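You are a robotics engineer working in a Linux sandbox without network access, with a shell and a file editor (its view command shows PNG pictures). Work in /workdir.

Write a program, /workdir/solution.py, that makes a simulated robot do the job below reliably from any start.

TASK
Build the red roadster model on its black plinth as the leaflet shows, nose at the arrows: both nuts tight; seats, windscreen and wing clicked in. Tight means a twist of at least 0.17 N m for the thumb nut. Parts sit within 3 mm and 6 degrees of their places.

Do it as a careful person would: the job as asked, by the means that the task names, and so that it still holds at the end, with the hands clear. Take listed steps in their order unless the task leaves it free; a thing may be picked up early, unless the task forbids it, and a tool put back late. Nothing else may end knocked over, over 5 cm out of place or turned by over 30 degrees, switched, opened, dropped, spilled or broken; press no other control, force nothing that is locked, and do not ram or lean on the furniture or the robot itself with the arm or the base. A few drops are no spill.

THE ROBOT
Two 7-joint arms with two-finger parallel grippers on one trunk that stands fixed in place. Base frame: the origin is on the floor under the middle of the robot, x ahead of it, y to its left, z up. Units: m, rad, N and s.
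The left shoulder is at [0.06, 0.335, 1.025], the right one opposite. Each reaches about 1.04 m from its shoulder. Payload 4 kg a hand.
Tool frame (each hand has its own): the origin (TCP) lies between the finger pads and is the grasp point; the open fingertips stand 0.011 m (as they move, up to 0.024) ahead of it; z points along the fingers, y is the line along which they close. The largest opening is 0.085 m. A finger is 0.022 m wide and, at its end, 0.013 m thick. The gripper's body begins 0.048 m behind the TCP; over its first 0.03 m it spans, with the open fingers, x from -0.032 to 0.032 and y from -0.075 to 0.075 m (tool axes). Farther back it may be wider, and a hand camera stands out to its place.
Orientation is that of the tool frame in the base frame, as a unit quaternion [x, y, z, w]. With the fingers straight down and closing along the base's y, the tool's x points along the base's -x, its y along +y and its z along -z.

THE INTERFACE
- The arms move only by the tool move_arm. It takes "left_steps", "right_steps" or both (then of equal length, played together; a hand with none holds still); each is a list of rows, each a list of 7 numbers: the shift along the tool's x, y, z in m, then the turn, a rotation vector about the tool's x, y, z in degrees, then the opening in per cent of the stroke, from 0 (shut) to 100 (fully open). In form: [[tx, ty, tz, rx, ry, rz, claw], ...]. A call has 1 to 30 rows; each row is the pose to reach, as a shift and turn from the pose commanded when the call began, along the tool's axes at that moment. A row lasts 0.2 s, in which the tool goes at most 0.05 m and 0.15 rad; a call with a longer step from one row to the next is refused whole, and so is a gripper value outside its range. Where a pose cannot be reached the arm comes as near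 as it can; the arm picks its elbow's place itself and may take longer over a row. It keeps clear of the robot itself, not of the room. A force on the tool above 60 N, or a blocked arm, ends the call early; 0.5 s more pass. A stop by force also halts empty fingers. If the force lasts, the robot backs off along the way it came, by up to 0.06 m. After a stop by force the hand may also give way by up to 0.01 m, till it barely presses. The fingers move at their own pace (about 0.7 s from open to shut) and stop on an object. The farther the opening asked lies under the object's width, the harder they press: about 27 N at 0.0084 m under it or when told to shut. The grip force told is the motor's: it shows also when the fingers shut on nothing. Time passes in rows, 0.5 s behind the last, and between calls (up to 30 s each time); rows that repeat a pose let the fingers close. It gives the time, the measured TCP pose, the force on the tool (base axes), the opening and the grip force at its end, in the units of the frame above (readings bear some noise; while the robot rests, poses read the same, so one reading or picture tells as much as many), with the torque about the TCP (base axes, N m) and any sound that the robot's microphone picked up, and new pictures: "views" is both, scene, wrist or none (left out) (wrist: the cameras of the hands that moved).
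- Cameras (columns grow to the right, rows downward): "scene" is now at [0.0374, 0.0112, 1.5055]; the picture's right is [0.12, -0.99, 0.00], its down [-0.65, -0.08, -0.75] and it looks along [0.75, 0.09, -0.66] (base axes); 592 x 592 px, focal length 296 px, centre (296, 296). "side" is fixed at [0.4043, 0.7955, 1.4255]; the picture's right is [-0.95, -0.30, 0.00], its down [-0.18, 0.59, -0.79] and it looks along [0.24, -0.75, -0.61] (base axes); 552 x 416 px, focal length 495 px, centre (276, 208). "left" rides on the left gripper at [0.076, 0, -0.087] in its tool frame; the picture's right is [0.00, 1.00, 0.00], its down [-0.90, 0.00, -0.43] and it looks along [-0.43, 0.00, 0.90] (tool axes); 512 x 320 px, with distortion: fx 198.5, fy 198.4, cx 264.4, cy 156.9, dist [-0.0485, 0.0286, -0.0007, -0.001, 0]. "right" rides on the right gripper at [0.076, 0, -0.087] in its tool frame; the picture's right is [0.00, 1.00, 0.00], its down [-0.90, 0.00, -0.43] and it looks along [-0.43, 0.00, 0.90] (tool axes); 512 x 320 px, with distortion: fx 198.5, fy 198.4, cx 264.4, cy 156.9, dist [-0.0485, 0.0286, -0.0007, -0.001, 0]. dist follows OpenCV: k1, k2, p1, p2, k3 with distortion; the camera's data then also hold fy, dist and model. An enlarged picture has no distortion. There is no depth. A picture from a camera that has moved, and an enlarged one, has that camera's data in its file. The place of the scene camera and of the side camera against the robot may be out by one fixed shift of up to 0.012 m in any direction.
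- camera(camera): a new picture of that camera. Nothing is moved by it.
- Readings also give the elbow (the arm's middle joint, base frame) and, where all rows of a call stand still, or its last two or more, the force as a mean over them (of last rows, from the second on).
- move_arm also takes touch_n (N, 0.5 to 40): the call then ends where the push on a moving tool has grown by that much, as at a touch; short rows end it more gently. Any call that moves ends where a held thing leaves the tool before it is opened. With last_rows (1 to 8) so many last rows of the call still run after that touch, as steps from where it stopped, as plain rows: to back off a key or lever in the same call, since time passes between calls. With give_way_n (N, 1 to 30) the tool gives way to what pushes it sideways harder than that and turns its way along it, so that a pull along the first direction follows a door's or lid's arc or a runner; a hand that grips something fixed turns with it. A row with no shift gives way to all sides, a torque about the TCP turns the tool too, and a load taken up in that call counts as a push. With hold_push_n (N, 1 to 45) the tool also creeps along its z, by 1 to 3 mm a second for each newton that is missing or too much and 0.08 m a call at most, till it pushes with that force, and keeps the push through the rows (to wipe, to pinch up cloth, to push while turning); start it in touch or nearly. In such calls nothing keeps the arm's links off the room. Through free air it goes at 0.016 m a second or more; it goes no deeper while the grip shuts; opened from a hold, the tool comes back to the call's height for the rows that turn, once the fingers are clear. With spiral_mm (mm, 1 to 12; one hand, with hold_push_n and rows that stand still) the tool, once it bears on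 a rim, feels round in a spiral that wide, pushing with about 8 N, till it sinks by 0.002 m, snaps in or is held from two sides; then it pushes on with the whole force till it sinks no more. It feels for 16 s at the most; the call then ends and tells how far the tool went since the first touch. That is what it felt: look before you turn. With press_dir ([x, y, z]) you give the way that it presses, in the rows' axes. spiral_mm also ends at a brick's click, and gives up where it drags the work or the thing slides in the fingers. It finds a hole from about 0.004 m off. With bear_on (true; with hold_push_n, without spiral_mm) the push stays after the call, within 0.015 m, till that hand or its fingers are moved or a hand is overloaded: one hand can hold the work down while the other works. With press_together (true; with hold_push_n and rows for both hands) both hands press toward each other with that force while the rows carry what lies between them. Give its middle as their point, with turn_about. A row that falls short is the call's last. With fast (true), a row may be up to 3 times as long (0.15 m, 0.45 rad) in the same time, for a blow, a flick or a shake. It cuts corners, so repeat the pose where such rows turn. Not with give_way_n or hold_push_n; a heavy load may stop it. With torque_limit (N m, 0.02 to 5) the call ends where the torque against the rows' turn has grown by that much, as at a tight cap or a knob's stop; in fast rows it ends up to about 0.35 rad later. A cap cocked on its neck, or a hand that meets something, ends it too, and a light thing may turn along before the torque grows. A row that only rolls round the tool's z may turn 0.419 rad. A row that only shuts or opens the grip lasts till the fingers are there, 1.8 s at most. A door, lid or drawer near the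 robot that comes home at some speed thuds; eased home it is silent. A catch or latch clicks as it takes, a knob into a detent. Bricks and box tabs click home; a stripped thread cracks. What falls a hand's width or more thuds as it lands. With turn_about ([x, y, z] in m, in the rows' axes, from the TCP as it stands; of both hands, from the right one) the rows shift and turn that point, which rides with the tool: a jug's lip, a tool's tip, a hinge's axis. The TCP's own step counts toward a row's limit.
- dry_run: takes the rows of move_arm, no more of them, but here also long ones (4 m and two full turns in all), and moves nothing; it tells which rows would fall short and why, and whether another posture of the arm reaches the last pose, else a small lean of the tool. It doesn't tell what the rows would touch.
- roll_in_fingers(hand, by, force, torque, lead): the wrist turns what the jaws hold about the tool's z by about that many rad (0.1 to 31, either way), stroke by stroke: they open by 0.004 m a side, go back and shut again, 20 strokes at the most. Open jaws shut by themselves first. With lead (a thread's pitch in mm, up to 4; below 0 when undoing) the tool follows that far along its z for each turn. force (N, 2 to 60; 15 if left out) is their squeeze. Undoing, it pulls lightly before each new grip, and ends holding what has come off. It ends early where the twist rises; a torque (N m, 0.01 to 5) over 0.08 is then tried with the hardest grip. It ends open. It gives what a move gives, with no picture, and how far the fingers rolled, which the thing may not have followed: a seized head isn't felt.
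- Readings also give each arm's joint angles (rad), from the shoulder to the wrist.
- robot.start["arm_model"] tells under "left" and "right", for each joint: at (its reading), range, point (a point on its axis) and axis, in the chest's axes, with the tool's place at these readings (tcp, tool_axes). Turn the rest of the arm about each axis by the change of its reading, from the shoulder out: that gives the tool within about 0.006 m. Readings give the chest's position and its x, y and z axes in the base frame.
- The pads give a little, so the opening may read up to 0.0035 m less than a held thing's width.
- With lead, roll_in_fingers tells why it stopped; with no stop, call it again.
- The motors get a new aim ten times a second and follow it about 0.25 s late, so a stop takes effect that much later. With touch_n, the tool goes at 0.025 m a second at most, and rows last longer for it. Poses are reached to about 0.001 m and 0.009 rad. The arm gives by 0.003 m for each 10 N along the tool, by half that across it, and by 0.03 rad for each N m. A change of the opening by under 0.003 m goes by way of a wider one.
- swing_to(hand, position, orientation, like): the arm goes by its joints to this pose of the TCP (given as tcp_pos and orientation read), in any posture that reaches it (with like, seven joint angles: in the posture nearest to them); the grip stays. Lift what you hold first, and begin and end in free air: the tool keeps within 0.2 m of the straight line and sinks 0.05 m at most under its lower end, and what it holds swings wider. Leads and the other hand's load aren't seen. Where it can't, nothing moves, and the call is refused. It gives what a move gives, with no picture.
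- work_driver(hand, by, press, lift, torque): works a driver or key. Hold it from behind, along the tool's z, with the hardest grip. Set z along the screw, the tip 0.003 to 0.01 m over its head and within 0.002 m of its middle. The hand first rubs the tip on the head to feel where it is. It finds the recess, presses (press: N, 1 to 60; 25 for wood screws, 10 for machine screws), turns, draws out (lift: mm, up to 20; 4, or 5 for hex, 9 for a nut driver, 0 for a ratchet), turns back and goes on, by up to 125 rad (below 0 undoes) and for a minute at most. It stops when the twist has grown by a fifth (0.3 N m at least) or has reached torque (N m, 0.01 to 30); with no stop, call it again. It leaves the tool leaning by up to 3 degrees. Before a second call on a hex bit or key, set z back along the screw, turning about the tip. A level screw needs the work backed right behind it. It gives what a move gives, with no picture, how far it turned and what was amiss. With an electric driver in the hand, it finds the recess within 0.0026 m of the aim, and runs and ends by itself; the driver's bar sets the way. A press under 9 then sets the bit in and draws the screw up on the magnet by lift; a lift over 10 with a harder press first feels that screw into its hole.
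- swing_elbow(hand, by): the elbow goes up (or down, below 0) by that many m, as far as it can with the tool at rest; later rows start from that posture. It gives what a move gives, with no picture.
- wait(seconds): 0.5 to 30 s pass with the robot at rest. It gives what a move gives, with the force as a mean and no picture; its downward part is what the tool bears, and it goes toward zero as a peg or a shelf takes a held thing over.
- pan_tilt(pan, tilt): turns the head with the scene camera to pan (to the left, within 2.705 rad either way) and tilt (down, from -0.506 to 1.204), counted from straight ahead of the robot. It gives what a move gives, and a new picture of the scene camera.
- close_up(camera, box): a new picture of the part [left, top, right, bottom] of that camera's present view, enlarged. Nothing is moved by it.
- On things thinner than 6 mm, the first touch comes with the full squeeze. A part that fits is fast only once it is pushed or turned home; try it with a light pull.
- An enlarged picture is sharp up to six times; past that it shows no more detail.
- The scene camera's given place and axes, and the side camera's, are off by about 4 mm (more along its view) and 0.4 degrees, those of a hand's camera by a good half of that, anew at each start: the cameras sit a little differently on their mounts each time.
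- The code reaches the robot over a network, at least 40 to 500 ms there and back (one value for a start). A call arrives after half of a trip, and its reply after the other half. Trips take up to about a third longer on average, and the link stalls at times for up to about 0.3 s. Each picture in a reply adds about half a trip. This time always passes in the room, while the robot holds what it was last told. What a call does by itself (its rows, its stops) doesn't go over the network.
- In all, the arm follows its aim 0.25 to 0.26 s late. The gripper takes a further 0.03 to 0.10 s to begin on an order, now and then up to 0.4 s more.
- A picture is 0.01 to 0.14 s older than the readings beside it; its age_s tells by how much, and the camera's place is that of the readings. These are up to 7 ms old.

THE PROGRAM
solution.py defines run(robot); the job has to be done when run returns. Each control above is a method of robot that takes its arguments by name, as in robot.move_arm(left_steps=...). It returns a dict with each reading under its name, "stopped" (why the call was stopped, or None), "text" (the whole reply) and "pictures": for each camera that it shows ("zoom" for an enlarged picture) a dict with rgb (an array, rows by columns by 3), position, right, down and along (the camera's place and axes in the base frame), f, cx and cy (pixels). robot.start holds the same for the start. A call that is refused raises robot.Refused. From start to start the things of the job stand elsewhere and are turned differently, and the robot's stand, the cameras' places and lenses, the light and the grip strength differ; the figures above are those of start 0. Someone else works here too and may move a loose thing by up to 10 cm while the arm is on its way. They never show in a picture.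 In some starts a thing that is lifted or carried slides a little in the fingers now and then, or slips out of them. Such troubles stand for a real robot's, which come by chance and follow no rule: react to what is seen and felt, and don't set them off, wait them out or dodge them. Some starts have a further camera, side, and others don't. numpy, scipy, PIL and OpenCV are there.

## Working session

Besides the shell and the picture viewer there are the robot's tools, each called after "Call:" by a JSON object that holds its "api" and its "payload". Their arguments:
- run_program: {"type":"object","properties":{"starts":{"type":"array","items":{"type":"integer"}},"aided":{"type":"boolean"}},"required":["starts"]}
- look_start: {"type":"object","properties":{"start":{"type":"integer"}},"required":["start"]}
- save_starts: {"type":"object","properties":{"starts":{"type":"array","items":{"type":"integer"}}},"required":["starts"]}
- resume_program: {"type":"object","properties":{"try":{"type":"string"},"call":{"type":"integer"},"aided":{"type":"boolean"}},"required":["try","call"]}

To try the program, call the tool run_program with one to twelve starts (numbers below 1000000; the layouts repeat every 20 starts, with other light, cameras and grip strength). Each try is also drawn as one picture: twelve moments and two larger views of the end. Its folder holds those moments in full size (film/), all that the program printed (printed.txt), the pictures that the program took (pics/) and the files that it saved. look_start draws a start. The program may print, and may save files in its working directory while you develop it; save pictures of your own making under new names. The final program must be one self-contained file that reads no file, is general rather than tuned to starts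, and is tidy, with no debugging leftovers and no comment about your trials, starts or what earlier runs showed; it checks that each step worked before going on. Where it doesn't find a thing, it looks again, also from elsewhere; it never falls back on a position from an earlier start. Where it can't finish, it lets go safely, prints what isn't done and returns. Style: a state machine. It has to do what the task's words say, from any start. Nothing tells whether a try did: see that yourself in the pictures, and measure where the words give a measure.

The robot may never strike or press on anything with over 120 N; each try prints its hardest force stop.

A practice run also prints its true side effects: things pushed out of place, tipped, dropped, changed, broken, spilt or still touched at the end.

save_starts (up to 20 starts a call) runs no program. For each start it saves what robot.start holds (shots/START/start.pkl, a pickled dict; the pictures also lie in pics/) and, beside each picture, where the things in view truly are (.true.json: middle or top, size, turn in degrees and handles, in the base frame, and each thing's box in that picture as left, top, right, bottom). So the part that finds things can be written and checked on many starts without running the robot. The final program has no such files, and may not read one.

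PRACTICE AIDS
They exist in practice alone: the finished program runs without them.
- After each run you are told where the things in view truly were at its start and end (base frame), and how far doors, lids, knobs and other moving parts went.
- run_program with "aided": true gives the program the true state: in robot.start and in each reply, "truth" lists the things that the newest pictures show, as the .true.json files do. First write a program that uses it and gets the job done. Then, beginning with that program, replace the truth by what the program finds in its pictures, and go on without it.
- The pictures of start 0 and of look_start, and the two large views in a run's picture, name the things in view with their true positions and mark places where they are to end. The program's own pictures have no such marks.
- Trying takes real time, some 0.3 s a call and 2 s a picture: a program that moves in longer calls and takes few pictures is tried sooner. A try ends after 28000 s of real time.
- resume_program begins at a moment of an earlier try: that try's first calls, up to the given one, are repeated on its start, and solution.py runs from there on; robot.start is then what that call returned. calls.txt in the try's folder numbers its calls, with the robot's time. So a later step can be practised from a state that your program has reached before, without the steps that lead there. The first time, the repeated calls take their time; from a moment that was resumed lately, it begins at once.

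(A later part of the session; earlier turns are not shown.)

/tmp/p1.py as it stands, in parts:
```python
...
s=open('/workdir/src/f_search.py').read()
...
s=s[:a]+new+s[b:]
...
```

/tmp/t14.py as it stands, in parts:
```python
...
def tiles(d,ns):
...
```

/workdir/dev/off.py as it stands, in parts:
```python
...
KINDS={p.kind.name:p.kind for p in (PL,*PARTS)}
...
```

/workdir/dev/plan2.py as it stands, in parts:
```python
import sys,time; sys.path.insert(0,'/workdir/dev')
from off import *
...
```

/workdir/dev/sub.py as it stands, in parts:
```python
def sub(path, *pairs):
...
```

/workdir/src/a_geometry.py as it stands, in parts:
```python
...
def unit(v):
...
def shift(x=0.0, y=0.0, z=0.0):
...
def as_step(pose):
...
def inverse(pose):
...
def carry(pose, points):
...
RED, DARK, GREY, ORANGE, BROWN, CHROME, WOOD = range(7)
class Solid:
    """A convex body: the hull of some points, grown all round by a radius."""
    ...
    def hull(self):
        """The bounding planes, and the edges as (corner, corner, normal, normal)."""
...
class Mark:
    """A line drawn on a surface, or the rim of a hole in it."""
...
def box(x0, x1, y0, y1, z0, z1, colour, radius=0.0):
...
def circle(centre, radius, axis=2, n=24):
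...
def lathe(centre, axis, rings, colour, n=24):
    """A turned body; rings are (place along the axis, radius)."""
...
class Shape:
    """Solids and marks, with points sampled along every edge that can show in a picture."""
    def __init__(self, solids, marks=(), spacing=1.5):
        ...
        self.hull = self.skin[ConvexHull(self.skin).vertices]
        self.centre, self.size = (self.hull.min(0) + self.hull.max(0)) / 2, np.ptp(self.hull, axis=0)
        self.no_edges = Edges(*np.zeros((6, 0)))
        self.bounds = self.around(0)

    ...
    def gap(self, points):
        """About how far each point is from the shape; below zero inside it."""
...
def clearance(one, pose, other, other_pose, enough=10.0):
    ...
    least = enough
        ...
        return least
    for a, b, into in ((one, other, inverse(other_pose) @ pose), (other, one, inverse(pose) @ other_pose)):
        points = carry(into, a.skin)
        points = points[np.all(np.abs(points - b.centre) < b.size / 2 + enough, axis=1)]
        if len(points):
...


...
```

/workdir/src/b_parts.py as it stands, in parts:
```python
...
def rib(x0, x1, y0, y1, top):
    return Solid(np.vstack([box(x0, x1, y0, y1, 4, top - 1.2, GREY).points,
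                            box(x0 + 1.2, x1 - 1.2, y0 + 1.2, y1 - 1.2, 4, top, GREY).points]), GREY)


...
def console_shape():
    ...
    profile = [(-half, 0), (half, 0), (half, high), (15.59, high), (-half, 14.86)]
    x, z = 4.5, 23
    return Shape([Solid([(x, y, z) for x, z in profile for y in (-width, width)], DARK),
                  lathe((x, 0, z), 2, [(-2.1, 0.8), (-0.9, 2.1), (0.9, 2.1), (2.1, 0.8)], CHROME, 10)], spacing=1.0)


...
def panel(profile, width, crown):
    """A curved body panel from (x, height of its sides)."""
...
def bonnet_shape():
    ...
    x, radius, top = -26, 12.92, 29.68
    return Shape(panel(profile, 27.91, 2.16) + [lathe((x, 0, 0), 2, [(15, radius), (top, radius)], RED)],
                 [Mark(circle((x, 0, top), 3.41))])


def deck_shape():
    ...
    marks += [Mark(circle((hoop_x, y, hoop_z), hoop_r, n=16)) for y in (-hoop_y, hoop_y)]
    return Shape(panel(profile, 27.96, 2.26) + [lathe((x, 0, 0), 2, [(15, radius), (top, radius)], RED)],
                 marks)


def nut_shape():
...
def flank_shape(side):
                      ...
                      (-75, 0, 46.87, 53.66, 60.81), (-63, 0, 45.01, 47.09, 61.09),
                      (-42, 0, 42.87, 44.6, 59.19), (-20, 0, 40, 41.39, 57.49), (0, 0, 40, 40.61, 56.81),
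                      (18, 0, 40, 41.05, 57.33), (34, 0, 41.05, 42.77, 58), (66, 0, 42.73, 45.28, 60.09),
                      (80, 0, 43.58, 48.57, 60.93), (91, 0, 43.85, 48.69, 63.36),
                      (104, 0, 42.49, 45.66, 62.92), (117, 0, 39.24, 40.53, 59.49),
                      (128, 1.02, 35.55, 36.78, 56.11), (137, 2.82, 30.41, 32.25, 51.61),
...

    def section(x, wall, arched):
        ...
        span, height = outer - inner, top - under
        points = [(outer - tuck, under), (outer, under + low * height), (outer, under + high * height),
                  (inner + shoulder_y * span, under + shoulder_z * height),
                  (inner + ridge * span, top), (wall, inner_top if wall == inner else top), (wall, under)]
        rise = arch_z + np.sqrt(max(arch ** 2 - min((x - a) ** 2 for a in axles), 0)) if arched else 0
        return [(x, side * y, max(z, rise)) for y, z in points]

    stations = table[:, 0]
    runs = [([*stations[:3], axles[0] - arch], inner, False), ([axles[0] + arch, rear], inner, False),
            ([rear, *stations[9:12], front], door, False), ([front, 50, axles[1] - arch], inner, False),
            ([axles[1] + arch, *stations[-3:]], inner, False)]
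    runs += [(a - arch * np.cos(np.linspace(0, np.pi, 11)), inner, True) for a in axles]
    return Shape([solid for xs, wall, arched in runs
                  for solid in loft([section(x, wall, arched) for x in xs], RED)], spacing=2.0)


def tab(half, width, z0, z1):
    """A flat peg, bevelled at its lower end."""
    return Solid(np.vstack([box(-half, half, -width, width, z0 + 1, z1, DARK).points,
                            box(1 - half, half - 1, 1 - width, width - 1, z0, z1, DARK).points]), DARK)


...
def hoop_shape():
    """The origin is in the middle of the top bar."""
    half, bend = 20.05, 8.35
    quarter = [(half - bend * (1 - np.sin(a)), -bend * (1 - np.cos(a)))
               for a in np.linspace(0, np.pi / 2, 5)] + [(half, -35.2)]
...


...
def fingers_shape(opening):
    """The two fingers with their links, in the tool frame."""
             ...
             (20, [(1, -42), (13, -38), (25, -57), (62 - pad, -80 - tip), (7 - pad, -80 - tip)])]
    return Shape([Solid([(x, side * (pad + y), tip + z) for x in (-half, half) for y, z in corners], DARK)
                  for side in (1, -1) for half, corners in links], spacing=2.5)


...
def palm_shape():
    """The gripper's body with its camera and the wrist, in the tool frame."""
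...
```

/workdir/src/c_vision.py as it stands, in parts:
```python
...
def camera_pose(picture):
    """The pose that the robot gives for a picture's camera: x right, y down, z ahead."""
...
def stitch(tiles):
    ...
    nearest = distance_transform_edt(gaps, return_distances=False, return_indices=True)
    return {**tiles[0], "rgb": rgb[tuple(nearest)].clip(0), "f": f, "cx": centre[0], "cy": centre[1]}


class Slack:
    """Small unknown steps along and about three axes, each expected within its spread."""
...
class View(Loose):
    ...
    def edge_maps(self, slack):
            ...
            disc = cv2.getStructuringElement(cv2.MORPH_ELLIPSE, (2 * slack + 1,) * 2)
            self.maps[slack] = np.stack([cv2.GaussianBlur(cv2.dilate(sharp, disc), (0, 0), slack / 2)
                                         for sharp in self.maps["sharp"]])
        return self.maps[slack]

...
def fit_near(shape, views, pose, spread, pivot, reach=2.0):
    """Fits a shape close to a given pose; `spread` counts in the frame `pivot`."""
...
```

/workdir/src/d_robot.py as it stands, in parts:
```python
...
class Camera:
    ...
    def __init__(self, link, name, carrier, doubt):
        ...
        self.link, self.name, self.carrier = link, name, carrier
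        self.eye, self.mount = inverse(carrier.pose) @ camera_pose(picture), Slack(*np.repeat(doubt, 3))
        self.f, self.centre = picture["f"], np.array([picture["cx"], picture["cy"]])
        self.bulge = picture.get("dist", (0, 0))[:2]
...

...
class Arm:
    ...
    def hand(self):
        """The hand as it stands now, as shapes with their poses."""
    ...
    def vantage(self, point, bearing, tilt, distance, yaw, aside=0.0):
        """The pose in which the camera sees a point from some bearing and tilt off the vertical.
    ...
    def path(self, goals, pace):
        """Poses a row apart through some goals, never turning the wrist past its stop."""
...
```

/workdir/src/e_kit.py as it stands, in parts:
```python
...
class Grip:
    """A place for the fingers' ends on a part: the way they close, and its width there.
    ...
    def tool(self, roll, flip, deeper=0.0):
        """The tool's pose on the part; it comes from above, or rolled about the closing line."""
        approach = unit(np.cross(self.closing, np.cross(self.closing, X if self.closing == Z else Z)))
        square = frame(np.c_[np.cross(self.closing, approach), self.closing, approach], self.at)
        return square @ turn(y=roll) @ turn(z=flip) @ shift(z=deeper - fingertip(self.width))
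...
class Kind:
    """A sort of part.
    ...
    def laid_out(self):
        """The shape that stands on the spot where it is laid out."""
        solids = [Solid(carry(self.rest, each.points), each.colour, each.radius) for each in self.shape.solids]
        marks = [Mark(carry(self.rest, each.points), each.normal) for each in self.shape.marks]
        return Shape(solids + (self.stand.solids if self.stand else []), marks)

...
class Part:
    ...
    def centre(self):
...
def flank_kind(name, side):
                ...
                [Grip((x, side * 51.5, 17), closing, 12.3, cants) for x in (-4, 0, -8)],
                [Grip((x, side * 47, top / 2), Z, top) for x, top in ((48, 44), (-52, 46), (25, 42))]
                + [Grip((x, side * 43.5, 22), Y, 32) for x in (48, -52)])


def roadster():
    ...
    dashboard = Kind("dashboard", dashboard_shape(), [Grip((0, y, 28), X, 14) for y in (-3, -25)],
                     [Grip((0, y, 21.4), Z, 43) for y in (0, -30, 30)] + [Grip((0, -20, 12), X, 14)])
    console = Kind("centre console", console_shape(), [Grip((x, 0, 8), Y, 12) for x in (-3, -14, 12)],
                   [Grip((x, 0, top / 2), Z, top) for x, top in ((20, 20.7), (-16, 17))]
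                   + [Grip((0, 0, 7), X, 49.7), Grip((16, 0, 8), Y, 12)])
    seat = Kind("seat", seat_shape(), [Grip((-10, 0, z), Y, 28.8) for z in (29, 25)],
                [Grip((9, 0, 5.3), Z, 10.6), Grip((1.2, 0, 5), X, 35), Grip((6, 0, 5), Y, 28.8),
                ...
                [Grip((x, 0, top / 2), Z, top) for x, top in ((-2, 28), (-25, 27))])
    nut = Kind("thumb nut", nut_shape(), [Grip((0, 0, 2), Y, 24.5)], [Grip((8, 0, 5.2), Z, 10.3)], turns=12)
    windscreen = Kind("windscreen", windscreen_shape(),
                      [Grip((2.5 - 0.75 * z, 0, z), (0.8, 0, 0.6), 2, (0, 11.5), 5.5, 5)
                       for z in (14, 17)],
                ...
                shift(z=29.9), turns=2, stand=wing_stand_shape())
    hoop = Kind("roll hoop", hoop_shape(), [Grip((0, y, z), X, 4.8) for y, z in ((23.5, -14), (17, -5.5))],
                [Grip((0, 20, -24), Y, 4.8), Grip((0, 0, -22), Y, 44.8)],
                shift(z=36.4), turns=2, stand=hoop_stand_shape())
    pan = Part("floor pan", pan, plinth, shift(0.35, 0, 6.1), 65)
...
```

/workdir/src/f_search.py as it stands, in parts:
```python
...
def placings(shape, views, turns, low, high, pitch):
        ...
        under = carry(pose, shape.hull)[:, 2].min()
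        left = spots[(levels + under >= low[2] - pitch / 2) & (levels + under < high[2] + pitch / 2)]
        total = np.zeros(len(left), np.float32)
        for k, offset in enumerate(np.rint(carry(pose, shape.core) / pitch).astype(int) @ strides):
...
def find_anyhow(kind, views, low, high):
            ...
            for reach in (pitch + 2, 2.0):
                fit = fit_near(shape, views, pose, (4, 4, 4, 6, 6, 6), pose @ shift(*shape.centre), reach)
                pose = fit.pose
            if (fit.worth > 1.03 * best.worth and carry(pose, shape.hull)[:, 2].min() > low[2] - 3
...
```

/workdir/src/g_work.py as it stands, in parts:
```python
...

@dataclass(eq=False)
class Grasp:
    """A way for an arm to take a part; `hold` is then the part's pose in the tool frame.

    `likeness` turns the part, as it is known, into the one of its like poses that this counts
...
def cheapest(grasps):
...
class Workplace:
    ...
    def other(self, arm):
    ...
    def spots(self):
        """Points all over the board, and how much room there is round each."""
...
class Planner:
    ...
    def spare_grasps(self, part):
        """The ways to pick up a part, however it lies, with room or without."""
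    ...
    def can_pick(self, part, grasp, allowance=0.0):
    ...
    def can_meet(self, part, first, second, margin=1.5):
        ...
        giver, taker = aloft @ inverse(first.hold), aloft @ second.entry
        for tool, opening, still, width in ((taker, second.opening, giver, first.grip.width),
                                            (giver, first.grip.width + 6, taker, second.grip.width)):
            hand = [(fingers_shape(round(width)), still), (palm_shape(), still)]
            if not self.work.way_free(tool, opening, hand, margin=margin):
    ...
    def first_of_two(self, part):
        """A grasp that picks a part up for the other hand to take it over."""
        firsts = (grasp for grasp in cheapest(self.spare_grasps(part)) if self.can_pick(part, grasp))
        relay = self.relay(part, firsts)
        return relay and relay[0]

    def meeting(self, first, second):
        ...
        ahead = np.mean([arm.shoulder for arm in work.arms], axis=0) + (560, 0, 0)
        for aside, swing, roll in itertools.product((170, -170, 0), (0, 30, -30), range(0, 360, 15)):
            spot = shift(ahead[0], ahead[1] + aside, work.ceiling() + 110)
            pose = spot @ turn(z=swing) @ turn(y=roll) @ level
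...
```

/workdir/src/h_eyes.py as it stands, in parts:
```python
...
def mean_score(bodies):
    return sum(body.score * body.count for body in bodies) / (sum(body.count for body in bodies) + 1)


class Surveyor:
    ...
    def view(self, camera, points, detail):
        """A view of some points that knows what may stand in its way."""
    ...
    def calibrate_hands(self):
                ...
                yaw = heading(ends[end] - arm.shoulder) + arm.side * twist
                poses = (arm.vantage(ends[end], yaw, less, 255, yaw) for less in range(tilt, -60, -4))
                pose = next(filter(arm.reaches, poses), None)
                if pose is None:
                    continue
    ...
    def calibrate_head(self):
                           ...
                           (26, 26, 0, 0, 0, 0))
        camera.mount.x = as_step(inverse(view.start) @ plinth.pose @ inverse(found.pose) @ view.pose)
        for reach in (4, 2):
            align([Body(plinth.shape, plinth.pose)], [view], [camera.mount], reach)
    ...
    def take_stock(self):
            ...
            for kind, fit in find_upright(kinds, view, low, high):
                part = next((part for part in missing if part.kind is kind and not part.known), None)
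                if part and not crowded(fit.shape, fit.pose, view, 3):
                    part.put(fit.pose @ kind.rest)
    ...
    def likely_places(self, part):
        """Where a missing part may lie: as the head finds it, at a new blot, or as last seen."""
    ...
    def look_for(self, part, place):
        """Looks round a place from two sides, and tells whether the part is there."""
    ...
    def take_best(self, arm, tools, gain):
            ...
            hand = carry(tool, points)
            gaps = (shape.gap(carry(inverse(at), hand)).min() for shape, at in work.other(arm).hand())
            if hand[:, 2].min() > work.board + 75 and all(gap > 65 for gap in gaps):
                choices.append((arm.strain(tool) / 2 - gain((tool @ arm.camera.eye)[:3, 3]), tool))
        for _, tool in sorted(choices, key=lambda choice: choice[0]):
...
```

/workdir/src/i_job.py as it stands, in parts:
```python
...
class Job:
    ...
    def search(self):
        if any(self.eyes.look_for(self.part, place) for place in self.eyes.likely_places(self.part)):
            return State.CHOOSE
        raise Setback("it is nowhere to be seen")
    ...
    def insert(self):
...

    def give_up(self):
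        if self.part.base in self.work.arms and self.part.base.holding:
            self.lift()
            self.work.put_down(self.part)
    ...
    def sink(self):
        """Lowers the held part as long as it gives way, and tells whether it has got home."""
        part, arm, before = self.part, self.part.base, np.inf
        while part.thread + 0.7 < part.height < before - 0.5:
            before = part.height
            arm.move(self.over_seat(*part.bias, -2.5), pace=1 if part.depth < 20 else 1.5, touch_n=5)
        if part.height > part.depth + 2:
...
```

```bash
cd /workdir; export OMP_NUM_THREADS=1; python3 dev/plan2.py | sed 's/ [0-9.]*s$//' > /tmp/plan_before.txt; cat > /tmp/sig.py <<'EOF'
import sys; sys.path.insert(0,'/workdir/dev')
from off import *
print([round(float(s.skin.sum()),3) for s in (*SHAPES.values(),fingers_shape(20),palm_shape(),KINDS['wing'].laid_out)])
EOF
python3 /tmp/sig.py > /tmp/sig_before.txt; python3 - <<'EOF'
import sys; sys.path.insert(0,'/workdir/dev')
from sub import sub
sub('src/a_geometry.py',
('''        self.centre, self.size = (self.hull.min(0) + self.hull.max(0)) / 2, np.ptp(self.hull, axis=0)
''','''        self.size = np.ptp(self.hull, axis=0)
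        self.centre = self.hull.min(axis=0) + self.size / 2
'''),
('''    for a, b, into in ((one, other, inverse(other_pose) @ pose), (other, one, inverse(pose) @ other_pose)):
''','''    relative = inverse(other_pose) @ pose
    for a, b, into in ((one, other, relative), (other, one, inverse(relative))):
'''),
('''@dataclass
class Edges:
''','''@dataclass
class Edges:
    """Points on the edges of a shape; those on its `rim` lie on its outline, as seen."""
'''))
sub('src/b_parts.py',
('''    return Solid(np.vstack([box(x0, x1, y0, y1, 4, top - 1.2, GREY).points,
                            box(x0 + 1.2, x1 - 1.2, y0 + 1.2, y1 - 1.2, 4, top, GREY).points]), GREY)
''','''    foot = box(x0, x1, y0, y1, 4, top - 1.2, GREY)
    crest = box(x0 + 1.2, x1 - 1.2, y0 + 1.2, y1 - 1.2, 4, top, GREY)
    return Solid(np.vstack([foot.points, crest.points]), GREY)
'''),
('''    x, z = 4.5, 23
    return Shape([Solid([(x, y, z) for x, z in profile for y in (-width, width)], DARK),
                  lathe((x, 0, z), 2, [(-2.1, 0.8), (-0.9, 2.1), (0.9, 2.1), (2.1, 0.8)], CHROME, 10)], spacing=1.0)
''','''    body = Solid([(x, y, z) for x, z in profile for y in (-width, width)], DARK)
    knob = lathe((4.5, 0, 23), 2, [(-2.1, 0.8), (-0.9, 2.1), (0.9, 2.1), (2.1, 0.8)], CHROME, 10)
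    return Shape([body, knob], spacing=1.0)
'''),
('''    return Shape(panel(profile, 27.91, 2.16) + [lathe((x, 0, 0), 2, [(15, radius), (top, radius)], RED)],
                 [Mark(circle((x, 0, top), 3.41))])
''','''    boss = lathe((x, 0, 0), 2, [(15, radius), (top, radius)], RED)
    return Shape(panel(profile, 27.91, 2.16) + [boss], [Mark(circle((x, 0, top), 3.41))])
'''),
('''    return Shape(panel(profile, 27.96, 2.26) + [lathe((x, 0, 0), 2, [(15, radius), (top, radius)], RED)],
                 marks)
''','''    boss = lathe((x, 0, 0), 2, [(15, radius), (top, radius)], RED)
    return Shape(panel(profile, 27.96, 2.26) + [boss], marks)
'''),
('''                      (-42, 0, 42.87, 44.6, 59.19), (-20, 0, 40, 41.39, 57.49), (0, 0, 40, 40.61, 56.81),
                      (18, 0, 40, 41.05, 57.33), (34, 0, 41.05, 42.77, 58), (66, 0, 42.73, 45.28, 60.09),
''','''                      (-42, 0, 42.87, 44.6, 59.19), (-20, 0, 40, 41.39, 57.49),
                      (0, 0, 40, 40.61, 56.81), (18, 0, 40, 41.05, 57.33),
                      (34, 0, 41.05, 42.77, 58), (66, 0, 42.73, 45.28, 60.09),
'''),
('''        points = [(outer - tuck, under), (outer, under + low * height), (outer, under + high * height),
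                  (inner + shoulder_y * span, under + shoulder_z * height),
                  (inner + ridge * span, top), (wall, inner_top if wall == inner else top), (wall, under)]
        rise = arch_z + np.sqrt(max(arch ** 2 - min((x - a) ** 2 for a in axles), 0)) if arched else 0
''','''        points = [(outer - tuck, under), (outer, under + low * height),
                  (outer, under + high * height),
                  (inner + shoulder_y * span, under + shoulder_z * height),
                  (inner + ridge * span, top), (wall, inner_top if wall == inner else top),
                  (wall, under)]
        off_axle = min(abs(x - axle) for axle in axles)
        rise = arch_z + np.sqrt(max(arch ** 2 - off_axle ** 2, 0)) if arched else 0
'''),
('''    runs = [([*stations[:3], axles[0] - arch], inner, False), ([axles[0] + arch, rear], inner, False),
            ([rear, *stations[9:12], front], door, False), ([front, 50, axles[1] - arch], inner, False),
''','''    runs = [([*stations[:3], axles[0] - arch], inner, False),
            ([axles[0] + arch, rear], inner, False),
            ([rear, *stations[9:12], front], door, False),
            ([front, 50, axles[1] - arch], inner, False),
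'''),
('''    return Solid(np.vstack([box(-half, half, -width, width, z0 + 1, z1, DARK).points,
                            box(1 - half, half - 1, 1 - width, width - 1, z0, z1, DARK).points]), DARK)
''','''    shank = box(-half, half, -width, width, z0 + 1, z1, DARK)
    end = box(1 - half, half - 1, 1 - width, width - 1, z0, z1, DARK)
    return Solid(np.vstack([shank.points, end.points]), DARK)
'''),
('''    half, bend = 20.05, 8.35
    quarter = [(half - bend * (1 - np.sin(a)), -bend * (1 - np.cos(a)))''','''    half, radius = 20.05, 8.35
    quarter = [(half - radius * (1 - np.sin(a)), -radius * (1 - np.cos(a)))'''),
('''    return Shape([Solid([(x, side * (pad + y), tip + z) for x in (-half, half) for y, z in corners], DARK)
                  for side in (1, -1) for half, corners in links], spacing=2.5)
''','''    corners = [[(x, side * (pad + y), tip + z) for x in (-half, half) for y, z in profile]
               for side in (1, -1) for half, profile in links]
    return Shape([Solid(points, DARK) for points in corners], spacing=2.5)
'''))
sub('src/c_vision.py',
('''    return {**tiles[0], "rgb": rgb[tuple(nearest)].clip(0), "f": f, "cx": centre[0], "cy": centre[1]}
''','''    return dict(tiles[0], rgb=rgb[tuple(nearest)].clip(0), f=f, cx=centre[0], cy=centre[1])
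'''),
('''            self.maps[slack] = np.stack([cv2.GaussianBlur(cv2.dilate(sharp, disc), (0, 0), slack / 2)
                                         for sharp in self.maps["sharp"]])
''','''            wide = (cv2.dilate(sharp, disc) for sharp in self.maps["sharp"])
            self.maps[slack] = np.stack([cv2.GaussianBlur(one, (0, 0), slack / 2) for one in wide])
'''))
sub('src/d_robot.py',
('''        self.eye, self.mount = inverse(carrier.pose) @ camera_pose(picture), Slack(*np.repeat(doubt, 3))
''','''        self.eye = inverse(carrier.pose) @ camera_pose(picture)
        self.mount = Slack(*np.repeat(doubt, 3))
'''))
sub('src/e_kit.py',
('''        approach = unit(np.cross(self.closing, np.cross(self.closing, X if self.closing == Z else Z)))
''','''        top = X if self.closing == Z else Z
        approach = unit(np.cross(self.closing, np.cross(self.closing, top)))
'''),
('''        solids = [Solid(carry(self.rest, each.points), each.colour, each.radius) for each in self.shape.solids]
''','''        solids = [Solid(carry(self.rest, each.points), each.colour, each.radius)
                  for each in self.shape.solids]
'''),
('''                [Grip((x, side * 47, top / 2), Z, top) for x, top in ((48, 44), (-52, 46), (25, 42))]
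''','''                [Grip((x, side * 47, top / 2), Z, top)
                 for x, top in ((48, 44), (-52, 46), (25, 42))]
'''),
('''                     [Grip((0, y, 21.4), Z, 43) for y in (0, -30, 30)] + [Grip((0, -20, 12), X, 14)])
    console = Kind("centre console", console_shape(), [Grip((x, 0, 8), Y, 12) for x in (-3, -14, 12)],
''','''                     [Grip((0, y, 21.4), Z, 43) for y in (0, -30, 30)]
                     + [Grip((0, -20, 12), X, 14)])
    console = Kind("centre console", console_shape(),
                   [Grip((x, 0, 8), Y, 12) for x in (-3, -14, 12)],
'''),
('''    nut = Kind("thumb nut", nut_shape(), [Grip((0, 0, 2), Y, 24.5)], [Grip((8, 0, 5.2), Z, 10.3)], turns=12)
''','''    nut = Kind("thumb nut", nut_shape(), [Grip((0, 0, 2), Y, 24.5)], [Grip((8, 0, 5.2), Z, 10.3)],
               turns=12)
'''),
('''    hoop = Kind("roll hoop", hoop_shape(), [Grip((0, y, z), X, 4.8) for y, z in ((23.5, -14), (17, -5.5))],
''','''    hoop = Kind("roll hoop", hoop_shape(),
                [Grip((0, y, z), X, 4.8) for y, z in ((23.5, -14), (17, -5.5))],
'''))
sub('src/f_search.py',
('''        left = spots[(levels + under >= low[2] - pitch / 2) & (levels + under < high[2] + pitch / 2)]
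''','''        heights = levels + under
        left = spots[(heights >= low[2] - pitch / 2) & (heights < high[2] + pitch / 2)]
'''),
('''                fit = fit_near(shape, views, pose, (4, 4, 4, 6, 6, 6), pose @ shift(*shape.centre), reach)
''','''                middle = pose @ shift(*shape.centre)
                fit = fit_near(shape, views, pose, (4, 4, 4, 6, 6, 6), middle, reach)
'''))
sub('src/g_work.py',
('''        for tool, opening, still, width in ((taker, second.opening, giver, first.grip.width),
                                            (giver, first.grip.width + 6, taker, second.grip.width)):
''','''        coming = taker, second.opening, giver, first.grip.width
        going = giver, first.grip.width + 6, taker, second.grip.width
        for tool, opening, still, width in (coming, going):
'''),
('''        firsts = (grasp for grasp in cheapest(self.spare_grasps(part)) if self.can_pick(part, grasp))
        relay = self.relay(part, firsts)
''','''        spares = cheapest(self.spare_grasps(part))
        relay = self.relay(part, (grasp for grasp in spares if self.can_pick(part, grasp)))
'''),
('''        for aside, swing, roll in itertools.product((170, -170, 0), (0, 30, -30), range(0, 360, 15)):
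''','''        rolls = range(0, 360, 15)
        for aside, swing, roll in itertools.product((170, -170, 0), (0, 30, -30), rolls):
'''))
sub('src/h_eyes.py',
('''    return sum(body.score * body.count for body in bodies) / (sum(body.count for body in bodies) + 1)
''','''    met = sum(body.score * body.count for body in bodies)
    return met / (sum(body.count for body in bodies) + 1)
'''),
('''                poses = (arm.vantage(ends[end], yaw, less, 255, yaw) for less in range(tilt, -60, -4))
''','''                poses = (arm.vantage(ends[end], yaw, less, 255, yaw)
                         for less in range(tilt, -60, -4))
'''),
('''        camera.mount.x = as_step(inverse(view.start) @ plinth.pose @ inverse(found.pose) @ view.pose)
''','''        true_pose = plinth.pose @ inverse(found.pose) @ view.pose
        camera.mount.x = as_step(inverse(view.start) @ true_pose)
'''),
('''                part = next((part for part in missing if part.kind is kind and not part.known), None)
''','''                part = next((one for one in missing if one.kind is kind and not one.known), None)
'''),
('''            gaps = (shape.gap(carry(inverse(at), hand)).min() for shape, at in work.other(arm).hand())
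''','''            gaps = (shape.gap(carry(inverse(at), hand)).min()
                    for shape, at in work.other(arm).hand())
'''))
sub('src/i_job.py',
('''        if any(self.eyes.look_for(self.part, place) for place in self.eyes.likely_places(self.part)):
''','''        """Looks for a part that isn't known, place by place."""
        part, eyes = self.part, self.eyes
        if any(eyes.look_for(part, place) for place in eyes.likely_places(part)):
'''),
('''        part, arm, before = self.part, self.part.base, np.inf
''','''        part, arm, before = self.part, self.part.base, np.inf
        pace = 1 if part.depth < 20 else 1.5
'''),
("-2.5), pace=1 if part.depth < 20 else 1.5, touch_n=5)","-2.5), pace=pace, touch_n=5)"),
('''    def give_up(self):
''','''    def give_up(self):
        """Sets down what is held, and takes the hands away."""
'''))
EOF
python3 /tmp/sig.py | diff - /tmp/sig_before.txt; python3 dev/plan2.py | sed 's/ [0-9.]*s$//' | diff - /tmp/plan_before.txt; python3 dev/build.py;  awk 'length>100 {print FNR": "$0}' solution.py; rm -rf dev/src_v5; cp -r src dev/src_v5; python3 dev/build.py log.py tail.py
```

```text
2441 lines
2549 lines
```

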